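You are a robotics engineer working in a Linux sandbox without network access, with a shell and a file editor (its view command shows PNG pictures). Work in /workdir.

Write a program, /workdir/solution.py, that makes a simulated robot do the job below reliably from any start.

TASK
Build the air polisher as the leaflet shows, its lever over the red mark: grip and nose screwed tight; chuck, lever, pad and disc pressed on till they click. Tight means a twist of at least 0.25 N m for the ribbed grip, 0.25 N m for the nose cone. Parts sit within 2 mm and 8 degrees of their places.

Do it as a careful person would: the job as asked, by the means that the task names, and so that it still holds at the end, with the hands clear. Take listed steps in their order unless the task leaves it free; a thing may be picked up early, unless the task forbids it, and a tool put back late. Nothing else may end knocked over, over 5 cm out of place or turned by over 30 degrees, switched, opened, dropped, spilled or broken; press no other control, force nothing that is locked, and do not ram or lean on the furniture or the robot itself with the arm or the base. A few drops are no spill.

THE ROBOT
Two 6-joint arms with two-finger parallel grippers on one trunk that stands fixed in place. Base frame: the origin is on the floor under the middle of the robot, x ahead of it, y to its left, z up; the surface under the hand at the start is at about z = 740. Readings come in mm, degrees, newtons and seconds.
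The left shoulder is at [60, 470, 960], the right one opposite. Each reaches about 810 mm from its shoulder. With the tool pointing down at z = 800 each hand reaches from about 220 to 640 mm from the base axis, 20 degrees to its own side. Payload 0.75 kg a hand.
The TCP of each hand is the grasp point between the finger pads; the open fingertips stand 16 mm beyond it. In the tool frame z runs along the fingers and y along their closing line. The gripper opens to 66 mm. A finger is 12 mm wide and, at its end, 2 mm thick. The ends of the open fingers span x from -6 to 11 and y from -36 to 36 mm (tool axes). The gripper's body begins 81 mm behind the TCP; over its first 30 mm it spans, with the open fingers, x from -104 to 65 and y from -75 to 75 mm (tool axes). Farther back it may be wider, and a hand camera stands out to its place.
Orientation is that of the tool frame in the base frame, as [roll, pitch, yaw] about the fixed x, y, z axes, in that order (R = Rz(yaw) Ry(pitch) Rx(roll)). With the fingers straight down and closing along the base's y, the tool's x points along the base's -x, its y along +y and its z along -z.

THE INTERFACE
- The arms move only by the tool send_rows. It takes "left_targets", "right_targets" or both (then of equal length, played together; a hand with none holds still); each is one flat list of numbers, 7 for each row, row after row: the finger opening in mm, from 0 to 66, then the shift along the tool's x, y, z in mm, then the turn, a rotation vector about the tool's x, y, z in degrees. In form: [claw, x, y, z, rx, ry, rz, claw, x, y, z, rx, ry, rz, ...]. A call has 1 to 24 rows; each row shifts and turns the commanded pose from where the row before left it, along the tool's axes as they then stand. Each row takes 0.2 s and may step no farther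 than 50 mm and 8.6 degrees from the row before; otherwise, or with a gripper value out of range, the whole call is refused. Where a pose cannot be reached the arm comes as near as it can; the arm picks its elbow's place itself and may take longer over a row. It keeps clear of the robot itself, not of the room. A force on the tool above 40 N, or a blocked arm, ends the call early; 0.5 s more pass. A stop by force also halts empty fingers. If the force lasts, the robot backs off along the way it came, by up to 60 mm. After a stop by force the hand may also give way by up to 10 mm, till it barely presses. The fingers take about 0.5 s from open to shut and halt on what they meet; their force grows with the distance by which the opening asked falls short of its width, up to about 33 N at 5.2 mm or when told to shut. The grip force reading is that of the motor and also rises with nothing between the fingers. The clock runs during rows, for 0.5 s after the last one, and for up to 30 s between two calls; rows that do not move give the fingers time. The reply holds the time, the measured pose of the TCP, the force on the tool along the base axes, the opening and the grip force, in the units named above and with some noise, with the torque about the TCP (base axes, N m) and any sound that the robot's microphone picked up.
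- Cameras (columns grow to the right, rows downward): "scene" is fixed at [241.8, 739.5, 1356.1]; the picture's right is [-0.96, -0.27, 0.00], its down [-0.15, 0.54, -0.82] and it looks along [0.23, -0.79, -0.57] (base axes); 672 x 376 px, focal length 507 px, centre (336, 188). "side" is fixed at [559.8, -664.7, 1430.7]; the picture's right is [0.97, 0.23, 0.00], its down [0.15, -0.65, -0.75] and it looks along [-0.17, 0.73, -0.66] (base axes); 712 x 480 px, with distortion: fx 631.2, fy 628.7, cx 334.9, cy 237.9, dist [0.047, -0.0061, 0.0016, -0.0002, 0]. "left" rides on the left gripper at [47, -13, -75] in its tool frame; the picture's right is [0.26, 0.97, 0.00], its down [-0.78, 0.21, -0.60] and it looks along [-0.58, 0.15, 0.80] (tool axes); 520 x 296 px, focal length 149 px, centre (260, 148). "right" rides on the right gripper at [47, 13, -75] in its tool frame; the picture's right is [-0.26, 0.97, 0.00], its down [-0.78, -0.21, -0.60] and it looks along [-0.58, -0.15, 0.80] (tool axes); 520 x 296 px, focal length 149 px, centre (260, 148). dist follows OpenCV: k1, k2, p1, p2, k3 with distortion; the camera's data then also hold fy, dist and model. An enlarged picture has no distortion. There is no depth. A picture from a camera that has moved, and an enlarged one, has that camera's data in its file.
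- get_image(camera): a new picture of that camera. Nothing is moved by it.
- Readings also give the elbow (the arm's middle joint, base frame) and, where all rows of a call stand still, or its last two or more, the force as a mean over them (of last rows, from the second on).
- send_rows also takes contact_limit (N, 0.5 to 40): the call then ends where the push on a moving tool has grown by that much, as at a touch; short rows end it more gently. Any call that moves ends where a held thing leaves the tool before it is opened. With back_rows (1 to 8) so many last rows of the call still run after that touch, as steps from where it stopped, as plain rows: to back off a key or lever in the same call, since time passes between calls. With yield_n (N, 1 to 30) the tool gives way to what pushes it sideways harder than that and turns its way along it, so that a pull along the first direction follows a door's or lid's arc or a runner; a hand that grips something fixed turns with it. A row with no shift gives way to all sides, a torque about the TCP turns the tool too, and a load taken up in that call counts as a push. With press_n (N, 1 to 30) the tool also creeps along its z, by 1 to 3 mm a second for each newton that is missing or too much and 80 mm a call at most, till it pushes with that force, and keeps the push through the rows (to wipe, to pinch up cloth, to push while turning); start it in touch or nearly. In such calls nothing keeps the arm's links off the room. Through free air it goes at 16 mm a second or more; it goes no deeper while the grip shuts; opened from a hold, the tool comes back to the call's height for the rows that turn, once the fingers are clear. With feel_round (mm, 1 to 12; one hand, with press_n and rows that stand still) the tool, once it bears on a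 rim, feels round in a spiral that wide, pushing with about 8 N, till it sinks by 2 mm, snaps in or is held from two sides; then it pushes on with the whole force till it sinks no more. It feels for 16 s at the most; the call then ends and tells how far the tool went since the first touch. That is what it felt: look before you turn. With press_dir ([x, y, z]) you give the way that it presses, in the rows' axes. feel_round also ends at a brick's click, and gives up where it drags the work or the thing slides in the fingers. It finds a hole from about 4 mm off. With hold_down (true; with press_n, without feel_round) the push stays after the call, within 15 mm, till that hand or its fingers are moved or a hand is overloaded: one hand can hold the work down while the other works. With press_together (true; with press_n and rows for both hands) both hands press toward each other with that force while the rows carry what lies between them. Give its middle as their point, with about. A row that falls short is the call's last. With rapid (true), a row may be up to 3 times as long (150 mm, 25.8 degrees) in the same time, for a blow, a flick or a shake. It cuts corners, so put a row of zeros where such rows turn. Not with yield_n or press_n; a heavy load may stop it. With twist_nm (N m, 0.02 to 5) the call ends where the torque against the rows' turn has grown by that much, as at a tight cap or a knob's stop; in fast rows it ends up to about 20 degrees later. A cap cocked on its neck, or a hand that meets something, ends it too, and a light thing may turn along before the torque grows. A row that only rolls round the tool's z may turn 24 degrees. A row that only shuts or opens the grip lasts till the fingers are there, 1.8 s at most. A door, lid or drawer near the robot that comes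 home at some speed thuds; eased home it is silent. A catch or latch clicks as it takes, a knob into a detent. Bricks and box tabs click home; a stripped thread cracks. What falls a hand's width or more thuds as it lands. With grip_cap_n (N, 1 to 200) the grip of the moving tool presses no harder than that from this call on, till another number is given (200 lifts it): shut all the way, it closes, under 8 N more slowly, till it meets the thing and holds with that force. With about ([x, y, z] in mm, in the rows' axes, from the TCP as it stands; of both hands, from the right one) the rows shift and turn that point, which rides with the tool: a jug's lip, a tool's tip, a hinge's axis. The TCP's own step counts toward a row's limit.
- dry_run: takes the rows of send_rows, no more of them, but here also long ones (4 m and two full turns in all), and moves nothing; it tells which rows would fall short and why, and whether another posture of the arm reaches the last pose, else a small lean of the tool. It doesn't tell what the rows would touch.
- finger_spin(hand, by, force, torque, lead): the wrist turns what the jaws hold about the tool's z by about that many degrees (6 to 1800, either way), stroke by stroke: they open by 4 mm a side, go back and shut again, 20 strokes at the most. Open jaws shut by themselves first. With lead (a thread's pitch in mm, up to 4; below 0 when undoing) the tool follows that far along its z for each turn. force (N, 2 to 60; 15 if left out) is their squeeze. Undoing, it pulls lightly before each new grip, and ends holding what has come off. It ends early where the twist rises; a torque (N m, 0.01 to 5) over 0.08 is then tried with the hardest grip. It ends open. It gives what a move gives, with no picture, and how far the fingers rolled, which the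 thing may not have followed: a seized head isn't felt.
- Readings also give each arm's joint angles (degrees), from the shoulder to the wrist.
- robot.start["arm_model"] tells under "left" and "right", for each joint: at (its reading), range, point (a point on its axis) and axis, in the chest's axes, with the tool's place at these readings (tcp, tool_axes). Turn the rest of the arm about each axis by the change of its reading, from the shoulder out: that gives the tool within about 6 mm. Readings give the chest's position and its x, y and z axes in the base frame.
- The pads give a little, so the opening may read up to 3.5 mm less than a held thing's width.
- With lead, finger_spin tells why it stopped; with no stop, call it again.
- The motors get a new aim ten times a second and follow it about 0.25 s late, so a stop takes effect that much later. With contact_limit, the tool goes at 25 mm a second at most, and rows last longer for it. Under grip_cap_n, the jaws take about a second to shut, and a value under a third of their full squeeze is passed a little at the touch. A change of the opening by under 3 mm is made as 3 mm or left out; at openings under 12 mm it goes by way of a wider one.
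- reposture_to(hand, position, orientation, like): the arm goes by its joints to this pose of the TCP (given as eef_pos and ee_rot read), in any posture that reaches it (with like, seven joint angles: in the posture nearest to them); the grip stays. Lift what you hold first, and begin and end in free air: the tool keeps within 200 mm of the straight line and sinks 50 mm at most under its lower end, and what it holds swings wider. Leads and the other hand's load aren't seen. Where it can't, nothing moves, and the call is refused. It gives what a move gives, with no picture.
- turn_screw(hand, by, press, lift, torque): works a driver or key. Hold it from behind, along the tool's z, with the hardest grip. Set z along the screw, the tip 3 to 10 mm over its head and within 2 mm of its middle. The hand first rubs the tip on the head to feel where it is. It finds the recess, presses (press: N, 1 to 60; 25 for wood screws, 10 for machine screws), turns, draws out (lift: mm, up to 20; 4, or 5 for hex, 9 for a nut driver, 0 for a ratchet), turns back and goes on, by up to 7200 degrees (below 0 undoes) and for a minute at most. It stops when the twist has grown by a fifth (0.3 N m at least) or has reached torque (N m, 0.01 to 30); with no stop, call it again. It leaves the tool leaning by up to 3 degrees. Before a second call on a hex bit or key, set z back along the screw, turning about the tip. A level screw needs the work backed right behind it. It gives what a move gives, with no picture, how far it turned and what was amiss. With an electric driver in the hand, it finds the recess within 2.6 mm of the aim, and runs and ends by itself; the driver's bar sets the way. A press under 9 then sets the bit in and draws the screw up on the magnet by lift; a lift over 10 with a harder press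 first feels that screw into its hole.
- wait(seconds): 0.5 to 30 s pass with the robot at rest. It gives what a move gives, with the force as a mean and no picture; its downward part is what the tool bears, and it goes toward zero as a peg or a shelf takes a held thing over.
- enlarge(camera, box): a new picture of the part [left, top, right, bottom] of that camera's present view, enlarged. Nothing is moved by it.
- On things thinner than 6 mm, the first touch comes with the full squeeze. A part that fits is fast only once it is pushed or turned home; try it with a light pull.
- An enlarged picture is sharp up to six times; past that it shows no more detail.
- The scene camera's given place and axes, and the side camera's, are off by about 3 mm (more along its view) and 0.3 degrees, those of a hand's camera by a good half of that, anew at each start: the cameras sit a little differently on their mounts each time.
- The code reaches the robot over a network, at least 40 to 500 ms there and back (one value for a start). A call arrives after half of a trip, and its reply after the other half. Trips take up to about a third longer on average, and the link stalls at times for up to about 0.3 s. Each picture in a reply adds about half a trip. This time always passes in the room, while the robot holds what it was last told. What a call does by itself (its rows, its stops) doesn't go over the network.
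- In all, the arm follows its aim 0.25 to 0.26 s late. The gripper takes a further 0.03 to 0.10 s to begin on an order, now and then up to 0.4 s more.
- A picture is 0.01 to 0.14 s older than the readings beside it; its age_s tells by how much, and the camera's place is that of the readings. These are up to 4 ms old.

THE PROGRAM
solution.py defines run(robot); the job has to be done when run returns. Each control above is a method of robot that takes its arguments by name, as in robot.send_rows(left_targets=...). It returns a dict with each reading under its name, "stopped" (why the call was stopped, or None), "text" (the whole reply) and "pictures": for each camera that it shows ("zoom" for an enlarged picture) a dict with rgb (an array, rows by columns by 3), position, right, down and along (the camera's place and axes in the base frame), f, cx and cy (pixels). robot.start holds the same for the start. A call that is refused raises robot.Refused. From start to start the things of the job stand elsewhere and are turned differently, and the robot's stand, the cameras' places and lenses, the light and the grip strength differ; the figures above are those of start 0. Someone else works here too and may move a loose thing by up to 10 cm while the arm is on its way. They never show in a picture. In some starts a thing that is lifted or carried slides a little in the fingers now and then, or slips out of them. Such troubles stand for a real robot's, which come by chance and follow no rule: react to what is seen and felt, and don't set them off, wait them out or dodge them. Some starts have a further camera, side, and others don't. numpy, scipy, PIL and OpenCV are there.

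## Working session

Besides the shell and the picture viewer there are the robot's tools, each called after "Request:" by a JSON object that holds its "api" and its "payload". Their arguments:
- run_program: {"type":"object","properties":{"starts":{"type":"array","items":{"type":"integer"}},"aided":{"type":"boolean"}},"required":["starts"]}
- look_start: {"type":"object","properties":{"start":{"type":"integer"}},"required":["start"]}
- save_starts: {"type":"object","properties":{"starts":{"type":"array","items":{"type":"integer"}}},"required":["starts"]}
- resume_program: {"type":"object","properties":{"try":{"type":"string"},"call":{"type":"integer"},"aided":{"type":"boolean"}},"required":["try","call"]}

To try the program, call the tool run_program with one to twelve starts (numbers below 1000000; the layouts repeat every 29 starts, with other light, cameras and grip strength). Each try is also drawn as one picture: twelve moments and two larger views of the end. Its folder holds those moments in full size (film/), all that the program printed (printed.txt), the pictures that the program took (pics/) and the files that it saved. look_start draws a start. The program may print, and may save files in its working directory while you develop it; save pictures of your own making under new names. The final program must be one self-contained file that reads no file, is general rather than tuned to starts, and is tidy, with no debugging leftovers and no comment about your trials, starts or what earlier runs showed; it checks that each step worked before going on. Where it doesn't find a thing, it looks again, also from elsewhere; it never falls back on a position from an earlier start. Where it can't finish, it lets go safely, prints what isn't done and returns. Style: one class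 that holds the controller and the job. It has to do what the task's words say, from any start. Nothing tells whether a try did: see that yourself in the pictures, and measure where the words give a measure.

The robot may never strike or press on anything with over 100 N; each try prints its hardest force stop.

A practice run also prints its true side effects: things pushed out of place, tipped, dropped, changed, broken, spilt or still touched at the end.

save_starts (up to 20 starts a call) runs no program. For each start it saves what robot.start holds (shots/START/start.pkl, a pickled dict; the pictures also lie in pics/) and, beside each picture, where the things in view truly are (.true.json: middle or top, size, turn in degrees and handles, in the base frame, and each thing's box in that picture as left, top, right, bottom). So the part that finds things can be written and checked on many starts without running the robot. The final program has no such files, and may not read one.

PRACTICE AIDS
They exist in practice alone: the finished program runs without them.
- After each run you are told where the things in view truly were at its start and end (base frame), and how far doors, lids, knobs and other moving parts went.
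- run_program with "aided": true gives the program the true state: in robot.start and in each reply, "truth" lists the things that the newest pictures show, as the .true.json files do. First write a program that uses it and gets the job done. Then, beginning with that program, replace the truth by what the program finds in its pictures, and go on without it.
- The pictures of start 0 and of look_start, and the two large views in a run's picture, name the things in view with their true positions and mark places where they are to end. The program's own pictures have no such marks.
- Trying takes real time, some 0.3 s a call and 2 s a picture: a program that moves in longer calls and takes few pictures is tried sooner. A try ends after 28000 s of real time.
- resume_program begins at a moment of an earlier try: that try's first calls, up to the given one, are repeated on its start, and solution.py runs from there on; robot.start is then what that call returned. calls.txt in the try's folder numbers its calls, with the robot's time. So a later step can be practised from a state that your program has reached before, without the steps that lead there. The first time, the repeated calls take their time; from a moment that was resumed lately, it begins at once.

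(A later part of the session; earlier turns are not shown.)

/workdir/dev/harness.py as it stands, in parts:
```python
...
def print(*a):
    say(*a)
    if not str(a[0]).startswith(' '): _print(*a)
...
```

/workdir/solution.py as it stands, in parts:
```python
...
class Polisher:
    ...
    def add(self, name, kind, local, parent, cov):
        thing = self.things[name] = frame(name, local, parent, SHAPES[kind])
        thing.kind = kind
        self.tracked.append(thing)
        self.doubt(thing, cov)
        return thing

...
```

```bash
cd /workdir; cat dev/e5.py; python - <<'E'
import re
for l in open('runs/019_start0/log.txt'):
    if 'want' in l:
        a=re.findall(r'\[([^\]]*)\]',l); v=[[float(x) for x in s.split()] for s in a]
        print(l.split()[0],l.split()[1],'q%4.0f'%v[0][1],'mv',' '.join('%6.2f'%x for x in v[1][:5]),' lag',' '.join('%5.2f'%x for x in v[2][:5]),' mid',' '.join('%5.2f'%x for x in v[3][1:3]),'half',' '.join('%5.2f'%x for x in v[3][7:9]))
    elif 'fit' not in l: print(l.rstrip()[:110])
E
```

```text
def AFTER(job):
    arm=job.arms['left']; rng=np.random.default_rng(1); log=[]
    for k in range(14):
        az=rng.choice([-47,-47,0,-85]); z=rng.uniform(840,940)
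        T=pose((495,0,z),leaning(az*DEG,30*DEG)); P=carry(inverse(T),(495,0,z-25)); G=carry(T,P)
        job.glide(arm,shifted(T,UP*40+np.r_[rng.normal(0,20,2),0]))
        job.glide(arm,shifted(T,UP*20)); job.glide(arm,shifted(T,UP*5),pace=6)
        err=lambda g: carry(world(arm.tool),P)-g
        out=[err(G+UP*5)]; time.sleep(2); job.take_reply(job.robot.wait(seconds=.5))
        for j in range(6):
            job.steer(arm,P,G); out.append(err(G))
            if np.hypot(*out[-1][:2])<.25 and abs(out[-1][2])<1: break
        job.steer(arm,P,G-UP*3,pace=1.2); e=err(G-UP*3)
        job.steer(arm,P,G-UP*13); e2=err(G-UP*13)
        f=lambda e:' '.join('%4.1f'%x for x in e)
        print('%3d'%az,*[f(e)+' |' for e in out],'>>',f(e),'>>',f(e2),'tilt %.1f'%(np.linalg.norm(twist_between(T,world(arm.tool))[3:])/DEG))
== survey at call 0, time 0, real 0
#1 l q -10 mv  15.14 -23.46  38.77 -22.40 -31.52  lag  0.18 -0.77  0.17 -0.18 -0.05  mid  0.07 -0.22 half -0.02 -0.03
#4 r q -10 mv  -3.87 -31.79  56.12 -22.27 -40.82  lag -0.14 -0.59  0.17 -0.36 -0.03  mid  0.21 -0.22 half -0.06 -0.03
#7 l q  13 mv  -7.68  22.50 -11.27  20.67 -22.36  lag -0.24  0.80 -0.36  1.34 -0.54  mid  0.22 -0.25 half  0.10 -0.01
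#8 r q  11 mv  -8.73  21.17  -9.64  26.15 -24.89  lag -0.04  0.79 -0.70 -0.61 -0.01  mid  0.28 -0.38 half -0.02  0.05
   offsets [ 0.36  0.71 -1.04  0.45 -0.76  2.1 ] [ 0.13 -0.05  0.16 -3.05  1.78 -0.56] base [-0.16 -0.03  0.18
   left board [462.49 177.34 756.18] -2.6
   right board [ 406.24 -196.76  755.96] -4.1
   fixture [497.08  -8.75 739.92] -0.6
   tail [ 348.35 -127.05  766.98] -4.0
   rotor [534.6  162.24 756.18] -2.5
#12 l q  50 mv  -1.56  36.73 -75.67   0.47  37.13  lag -0.05 -0.07  0.72 -0.01 -0.70  mid -0.19 -0.28 half -0.05 -0.02
#13 l q  40 mv  -1.25  -9.56  20.30   0.73 -11.45  lag -0.16 -2.29  0.85  0.08 -0.59  mid -0.12 -0.13 half -0.14  0.03
#14 l q  40 mv  -0.08  -0.00   2.98  -0.40  -2.99  lag -0.11  0.61  0.33  0.17 -0.18  mid  0.02 -0.13 half -0.03  0.04
#16 l q  41 mv   0.05   0.40   0.09  -0.16  -0.48  lag  0.09  0.82 -0.40  0.19  0.24  mid  0.09 -0.11 half  0.02  0.04
#17 l q  41 mv   0.05   0.05   0.49  -0.05  -0.24  lag  0.08  0.20  0.30  0.20 -0.15  mid  0.09 -0.11 half  0.02  0.04
#18 l q  41 mv   0.01   0.02   0.58  -0.01  -0.70  lag -0.04  0.37  0.25  0.27 -0.16  mid  0.09 -0.11 half  0.02  0.04
#19 l q  41 mv  -0.03   0.52   0.26   0.07  -0.98  lag -0.01  0.76  0.02  0.18 -0.12  mid  0.12 -0.16 half  0.03  0.03
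-47  0.8  0.2  3.9 |  1.2 -0.4  3.0 | -0.0  0.2 -0.5 | >> -0.1  0.1 -0.5 >>  1.2 -1.1  3.6 tilt 0.5
#20 l q  63 mv   7.02  21.76 -38.70 -23.53  29.60  lag  0.15 -0.45  1.55 -0.27 -0.78  mid -0.19 -0.24 half -0.07  0.01
#21 l q  53 mv   0.10  -9.69  21.65  -1.46 -11.11  lag  0.14 -2.36  0.66 -0.27 -0.46  mid  0.02 -0.21 half -0.21  0.02
#22 l q  54 mv   0.00   0.42   2.43  -0.73  -2.57  lag  0.03  0.68  0.08  0.03 -0.02  mid  0.14 -0.23 half -0.12  0.01
#24 l q  54 mv  -0.03   0.52   0.07  -0.07  -0.58  lag  0.04  0.40  0.76 -0.08 -0.51  mid  0.14 -0.20 half -0.11  0.02
#25 l q  55 mv   0.01   0.25  -0.19  -0.03   0.18  lag  0.14  0.28  0.04  0.07  0.06  mid  0.11 -0.10 half -0.13 -0.10
#26 l q  55 mv   0.06   0.08  -0.13  -0.06   0.16  lag  0.14 -0.08  0.31  0.14  0.05  mid  0.12 -0.04 half -0.13 -0.16
#27 l q  55 mv  -0.00  -0.06   0.14   0.10  -0.07  lag  0.01 -0.14  0.08  0.11  0.24  mid  0.11 -0.03 half -0.13 -0.16
#28 l q  55 mv   0.02   0.11  -0.17  -0.05   0.15  lag -0.00 -0.43  0.45  0.15  0.08  mid -0.15 -0.03 half -0.24 -0.16
#29 l q  55 mv  -0.05   0.16   0.63  -0.06  -1.26  lag -0.11  0.29  0.88 -0.13 -0.45  mid -0.07  0.00 half -0.20 -0.11
  0  0.6  0.0  3.1 |  1.0 -0.3  1.2 |  0.8 -0.0 -0.6 |  0.4 -0.2 -0.7 | -0.0 -0.2 -1.0 | >> -0.0 -0.1  1.8 >> 
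#30 l q  42 mv  -7.65 -13.11  11.88  26.25 -11.85  lag -0.21 -2.18 -0.40  0.54  0.11  mid -0.18 -0.10 half -0.15 -0.10
#31 l q  41 mv   0.47  -0.33   3.39  -0.10  -3.65  lag  0.05 -2.17  0.73  0.34 -0.58  mid -0.10 -0.06 half -0.19 -0.08
#32 l q  42 mv  -0.00   0.36   2.09   0.12  -2.84  lag -0.19  0.69  0.22  0.23 -0.06  mid  0.10 -0.09 half -0.02 -0.08
#34 l q  42 mv  -0.01   0.54   0.24  -0.00  -0.78  lag -0.07  0.42  0.30  0.23 -0.07  mid  0.04 -0.07 half -0.06 -0.08
#35 l q  42 mv   0.00  -0.01   0.52  -0.01  -0.41  lag -0.10  0.45  0.04  0.26  0.06  mid  0.04 -0.11 half -0.07 -0.08
#36 l q  42 mv   0.00   0.07  -0.15  -0.01   0.28  lag -0.08  0.51 -0.53  0.25  0.37  mid  0.04 -0.16 half -0.08 -0.04
#37 l q  42 mv  -0.01   0.03  -0.34   0.01   0.30  lag -0.02  0.62 -0.64  0.21  0.37  mid  0.08 -0.20 half -0.07 -0.01
#38 l q  42 mv  -0.01   0.02  -0.03   0.01   0.01  lag -0.10  0.40  0.08  0.26 -0.14  mid  0.08 -0.21 half -0.06 -0.01
#39 l q  43 mv   0.01   0.10  -0.07  -0.01  -0.03  lag -0.05  0.41  0.19  0.23 -0.24  mid  0.09 -0.23 half -0.06 -0.00
#40 l q  43 mv   0.01   0.24  -0.06  -0.02   0.02  lag -0.08  0.60 -0.47  0.26  0.02  mid  0.10 -0.23 half -0.06 -0.00
#41 l q  43 mv  -0.01   0.50   0.82  -0.07  -1.52  lag -0.02  0.13  0.16  0.29  0.06  mid -0.05 -0.22 half -0.11 -0.00
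-47 -0.4 -0.8  4.5 |  0.4 -0.2  1.5 | -0.3  0.5 -1.2 | -0.6  0.8 -1.4 | -0.2  0.5  0.0 | -0.1  0.5  0.0 |  0.0
#42 l q  39 mv   1.46  -4.54  -1.41  -1.08   5.97  lag  0.06 -2.05 -0.50  0.34  0.22  mid -0.05 -0.24 half -0.11  0.00
#43 l q  41 mv  -1.35   2.59  -1.40   0.81  -1.22  lag -0.23  0.50 -0.19  0.62 -0.61  mid  0.04 -0.23 half -0.05  0.01
#44 l q  43 mv  -0.08   1.24   0.74   0.15  -1.78  lag -0.15  0.17  1.26  0.50 -1.15  mid  0.03 -0.15 half -0.05  0.02
#46 l q  43 mv   0.05   0.23   0.04   0.03  -0.47  lag  0.04  0.36  0.61  0.38 -0.58  mid  0.08 -0.14 half -0.03  0.03
#47 l q  43 mv   0.02  -0.03   0.73  -0.02  -0.80  lag -0.04  0.25  0.83  0.43 -0.59  mid  0.07 -0.18 half -0.04  0.02
#48 l q  43 mv   0.02   0.07   0.22  -0.02   0.01  lag -0.04  0.04  0.53  0.45 -0.38  mid  0.06 -0.23 half -0.04  0.01
#49 l q  43 mv  -0.00   0.04  -0.25  -0.00   0.40  lag -0.23  0.27 -0.17  0.58 -0.11  mid  0.05 -0.26 half -0.05  0.06
#50 l q  43 mv   0.01  -0.07  -0.30   0.01   0.17  lag -0.25  0.43 -0.34  0.58  0.10  mid  0.10 -0.28 half -0.04  0.09
#51 l q  43 mv  -0.05   0.01  -0.01  -0.04   0.20  lag -0.24  0.19 -0.19  0.65 -0.02  mid  0.09 -0.28 half -0.05  0.10
#52 l q  43 mv  -0.06   0.05  -0.07   0.12  -0.38  lag  0.05  0.23  0.72  0.38 -0.56  mid  0.09 -0.27 half -0.05  0.10
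#53 l q  44 mv   0.03   1.11   0.11  -0.05  -0.82  lag -0.02  0.45  0.01  0.45 -0.47  mid  0.11 -0.26 half -0.04  0.10
-47  1.0 -0.2  1.6 |  0.9 -1.0  3.2 |  0.4 -0.8 -0.1 | -0.5  0.0 -2.4 | -0.7  0.3 -1.9 | -0.1 -0.5  0.6 | -0.1
#54 l q  43 mv   0.34  -1.42  -5.56  -0.03   6.69  lag  0.07 -2.39  0.19  0.41 -0.44  mid  0.05 -0.18 half -0.01  0.08
#55 l q  42 mv  -0.31  -0.64   4.99   0.13  -4.45  lag -0.21 -2.18  0.64  0.49 -0.54  mid  0.08 -0.18 half -0.02  0.08
#56 l q  43 mv  -0.03   0.89   1.42  -0.08  -2.32  lag -0.18  0.48  0.61  0.57 -0.48  mid  0.08 -0.17 half -0.02  0.08
#58 l q  43 mv   0.01   0.22   0.07  -0.07  -0.50  lag -0.08  0.59  0.57  0.58 -0.54  mid  0.12 -0.17 half  0.00  0.08
#59 l q  43 mv  -0.01   0.15   0.17  -0.01  -0.12  lag -0.15  0.54  0.12  0.64 -0.24  mid  0.11 -0.26 half -0.01  0.06
#60 l q  43 mv   0.02   0.13  -0.40  -0.08   0.47  lag  0.03  0.60 -0.56  0.60  0.17  mid  0.11 -0.28 half -0.01  0.09
#61 l q  44 mv  -0.00   0.06  -0.45   0.01   0.39  lag -0.15  0.61 -0.38  0.71 -0.01  mid  0.13 -0.28 half -0.01  0.08
#62 l q  44 mv   0.04   0.19  -0.28  -0.03   0.29  lag  0.02 -0.07  0.29  0.61 -0.20  mid -0.01 -0.22 half -0.05  0.03
#63 l q  44 mv  -0.01   0.34  -0.25   0.01  -0.08  lag -0.01  0.33  0.02  0.62 -0.33  mid -0.02 -0.19 half -0.05  0.02
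#64 l q  44 mv   0.03   0.39   1.01  -0.04  -1.59  lag -0.10  0.41  0.26  0.69 -0.46  mid  0.00 -0.24 half -0.05 -0.00
-47  0.2  0.4 -0.0 |  0.3  0.1  1.3 | -0.0  0.7 -1.4 | -0.0  0.6 -0.9 |  0.5  0.1  0.8 |  0.2 -0.1  0.1 | >>  
#65 l q  41 mv   0.26  -3.04   0.71   0.17   1.54  lag  0.09 -2.16  0.46  0.41  0.26  mid  0.00 -0.20 half -0.05  0.01
#66 l q  43 mv  -0.40   1.79   0.53   0.45  -2.31  lag -0.14  0.73  0.07  0.23 -0.01  mid  0.07 -0.23 half -0.02  0.01
#67 l q  44 mv  -0.05   1.13   0.95   0.16  -2.08  lag  0.02  0.74  0.13 -0.04  0.00  mid  0.11 -0.23 half  0.00  0.01
#69 l q  45 mv   0.02   0.48   0.01  -0.09  -0.59  lag  0.08  0.52  0.38  0.29 -0.12  mid  0.08 -0.21 half -0.01  0.01
#70 l q  45 mv   0.03   0.06  -0.07  -0.03   0.22  lag -0.12  0.44 -0.11  0.45  0.25  mid  0.08 -0.21 half -0.01  0.01
#71 l q  45 mv   0.01   0.30  -0.09  -0.02  -0.01  lag -0.03  0.52 -0.36  0.40  0.23  mid  0.06 -0.21 half -0.02  0.01
#72 l q  46 mv   0.00   1.12  -0.25   0.12  -0.47  lag -0.02  0.48 -0.36  0.26 -0.14  mid  0.03 -0.19 half -0.02  0.00
-47  0.2 -0.3  1.3 |  0.6 -0.2 -0.2 |  0.1 -0.0 -0.7 | >> -0.1  0.0 -0.4 >> -0.2 -0.4 -0.5 tilt 0.7
FAILED in tail ^
  File "solution.py", line 1254, in AFTER
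    job.glide(arm,shifted(T,UP*40+np.r_[rng.normal(0,20,2),0]))
    ~~~~~~~~~^^^^^^^^^^^^^^^^^^^^^^^^^^^^^^^^^^^^^^^^^^^^^^^^^^
  File "solution.py", line 975, in glide
    self.trace(arm, [between(start, target, share * share * (3 - 2 * share)) for share in shares], **options)
    ~~~~~~~~~~^^^^^^^^^^^^^^^^^^^^^^^^^^^^^^^^^^^^^^^^^^^^^^^^^^^^^^^^^^^^^^^^^^^^^^^^^^^^^^^^^^^^^^^^^^^^^^^
  File "solution.py", line 965, in trace
    raise Trouble(f"a place is out of the {arm.hand} arm's reach")
<run_path>.Trouble: a place is out of the left arm's reach

done ['survey'] calls 72 real 89
```

```bash
cd /workdir; python - <<'E'
import json,glob,numpy as np
for n in range(20):
    T={}
    for f in glob.glob(f'shots/{n}/pics/*.true.json'):
        for t in json.load(open(f))['things']:
            T.setdefault(t['name'],set()).add((*t['centre'][:2],t['yaw']))
    print(n,'rotor',T.get('rotor'),'vanes',sorted(T.get('vane',[]))[::3],'grip',T.get('ribbed grip'),'tail',T.get('tail head'))
E
ls -la --time-style=full-iso runs/007_start*/log.txt runs/007_start*/solution.py runs/008_start*/log.txt runs/008_start*/solution.py runs/007_start*/printed.txt 2>/dev/null; cat runs/012_start0/calls.txt | tail -5; grep -n '#' runs/012_start0/log.txt | grep -v 'fit\|want\|grip #' | head
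```

```text
0 rotor {(530.0, 171.0, -92.0)} vanes [(379.0, 117.0, -92.0), (487.0, 114.0, -92.0)] grip {(480.0, -263.0, -94.0)} tail {(341.0, -118.0, -94.0)}
1 rotor {(516.0, 179.0, -81.0)} vanes [(376.0, 99.0, -81.0), (483.0, 116.0, -81.0)] grip {(589.0, -260.0, -81.0)} tail {(423.0, -149.0, -81.0)}
2 rotor {(598.0, 184.0, -93.0)} vanes [(446.0, 133.0, -93.0), (554.0, 128.0, -93.0)] grip {(573.0, -307.0, -102.0)} tail {(457.0, -143.0, -102.0)}
3 rotor {(573.0, 245.0, -66.0)} vanes [(458.0, 131.0, -66.0), (557.0, 175.0, -66.0)] grip {(492.0, -321.0, -116.0)} tail {(419.0, -134.0, -116.0)}
4 rotor {(600.0, 200.0, -77.0)} vanes [(466.0, 110.0, -77.0), (572.0, 134.0, -77.0)] grip {(642.0, -228.0, -60.0)} tail {(446.0, -184.0, -60.0)}
5 rotor {(560.0, 141.0, -117.0)} vanes [(401.0, 158.0, -117.0), (497.0, 108.0, -117.0)] grip {(579.0, -266.0, -96.0)} tail {(447.0, -115.0, -96.0)}
6 rotor {(584.0, 218.0, -82.0)} vanes [(443.0, 140.0, -82.0), (550.0, 154.0, -82.0)] grip {(615.0, -215.0, -70.0)} tail {(431.0, -137.0, -70.0)}
7 rotor {(540.0, 206.0, -67.0)} vanes [(424.0, 95.0, -67.0), (524.0, 137.0, -67.0)] grip {(600.0, -254.0, -69.0)} tail {(413.0, -180.0, -69.0)}
8 rotor {(482.0, 193.0, -64.0)} vanes [(373.0, 75.0, -64.0), (470.0, 122.0, -64.0)] grip {(639.0, -254.0, -71.0)} tail {(456.0, -173.0, -71.0)}
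9 rotor {(489.0, 189.0, -92.0)} vanes [(337.0, 136.0, -92.0), (445.0, 133.0, -92.0)] grip {(550.0, -233.0, -83.0)} tail {(387.0, -117.0, -83.0)}
10 rotor {(636.0, 188.0, -91.0)} vanes [(484.0, 134.0, -91.0), (592.0, 131.0, -91.0)] grip {(412.0, -309.0, -125.0)} tail {(368.0, -113.0, -125.0)}
11 rotor {(493.0, 177.0, -111.0)} vanes [(332.0, 177.0, -111.0), (432.0, 138.0, -111.0)] grip {(565.0, -290.0, -107.0)} tail {(465.0, -116.0, -107.0)}
12 rotor {(477.0, 191.0, -94.0)} vanes [(323.0, 145.0, -94.0), (431.0, 137.0, -94.0)] grip {(496.0, -276.0, -97.0)} tail {(366.0, -123.0, -97.0)}
13 rotor {(514.0, 165.0, -89.0)} vanes [(365.0, 104.0, -89.0), (473.0, 106.0, -89.0)] grip {(478.0, -282.0, -103.0)} tail {(365.0, -117.0, -103.0)}
14 rotor {(507.0, 172.0, -86.0)} vanes [(361.0, 104.0, -86.0), (469.0, 111.0, -86.0)] grip {(476.0, -258.0, -110.0)} tail {(385.0, -80.0, -110.0)}
15 rotor {(621.0, 177.0, -86.0)} vanes [(475.0, 110.0, -86.0), (582.0, 117.0, -86.0)] grip {(487.0, -278.0, -92.0)} tail {(346.0, -137.0, -92.0)}
16 rotor {(581.0, 193.0, -110.0)} vanes [(421.0, 190.0, -110.0), (522.0, 153.0, -110.0)] grip {(528.0, -252.0, -84.0)} tail {(368.0, -131.0, -84.0)}
17 rotor {(484.0, 219.0, -62.0)} vanes [(378.0, 98.0, -62.0), (474.0, 149.0, -62.0)] grip {(488.0, -299.0, -123.0)} tail {(440.0, -104.0, -123.0)}
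18 rotor {(608.0, 200.0, -75.0)} vanes [(479.0, 105.0, -75.0), (583.0, 133.0, -75.0)] grip {(553.0, -291.0, -96.0)} tail {(421.0, -140.0, -96.0)}
19 rotor {(512.0, 225.0, -69.0)} vanes [(392.0, 117.0, -69.0), (493.0, 155.0, -69.0)] grip {(465.0, -302.0, -122.0)} tail {(411.0, -108.0, -122.0)}
-rw-r--r-- 1 agent agent   823 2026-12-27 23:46:38.353373497 +0000 runs/007_start0/printed.txt
-rw-r--r-- 1 agent agent 28021 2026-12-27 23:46:13.379125854 +0000 runs/007_start0/solution.py
-rw-r--r-- 1 agent agent   823 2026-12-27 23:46:40.019619929 +0000 runs/007_start1/printed.txt
-rw-r--r-- 1 agent agent 28021 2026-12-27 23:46:13.979505763 +0000 runs/007_start1/solution.py
-rw-r--r-- 1 agent agent 27986 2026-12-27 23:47:07.874610882 +0000 runs/008_start0/solution.py
-rw-r--r-- 1 agent agent 27986 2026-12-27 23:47:08.671837462 +0000 runs/008_start1/solution.py
315 393.0 s enlarge
316 394.7 s send_rows
317 396.0 s send_rows
318 397.4 s send_rows
319 398.6 s send_rows
299:   #277 stopped in row 5 (left hand): the held thing left the tool; the commanded pose is now the measured one
```

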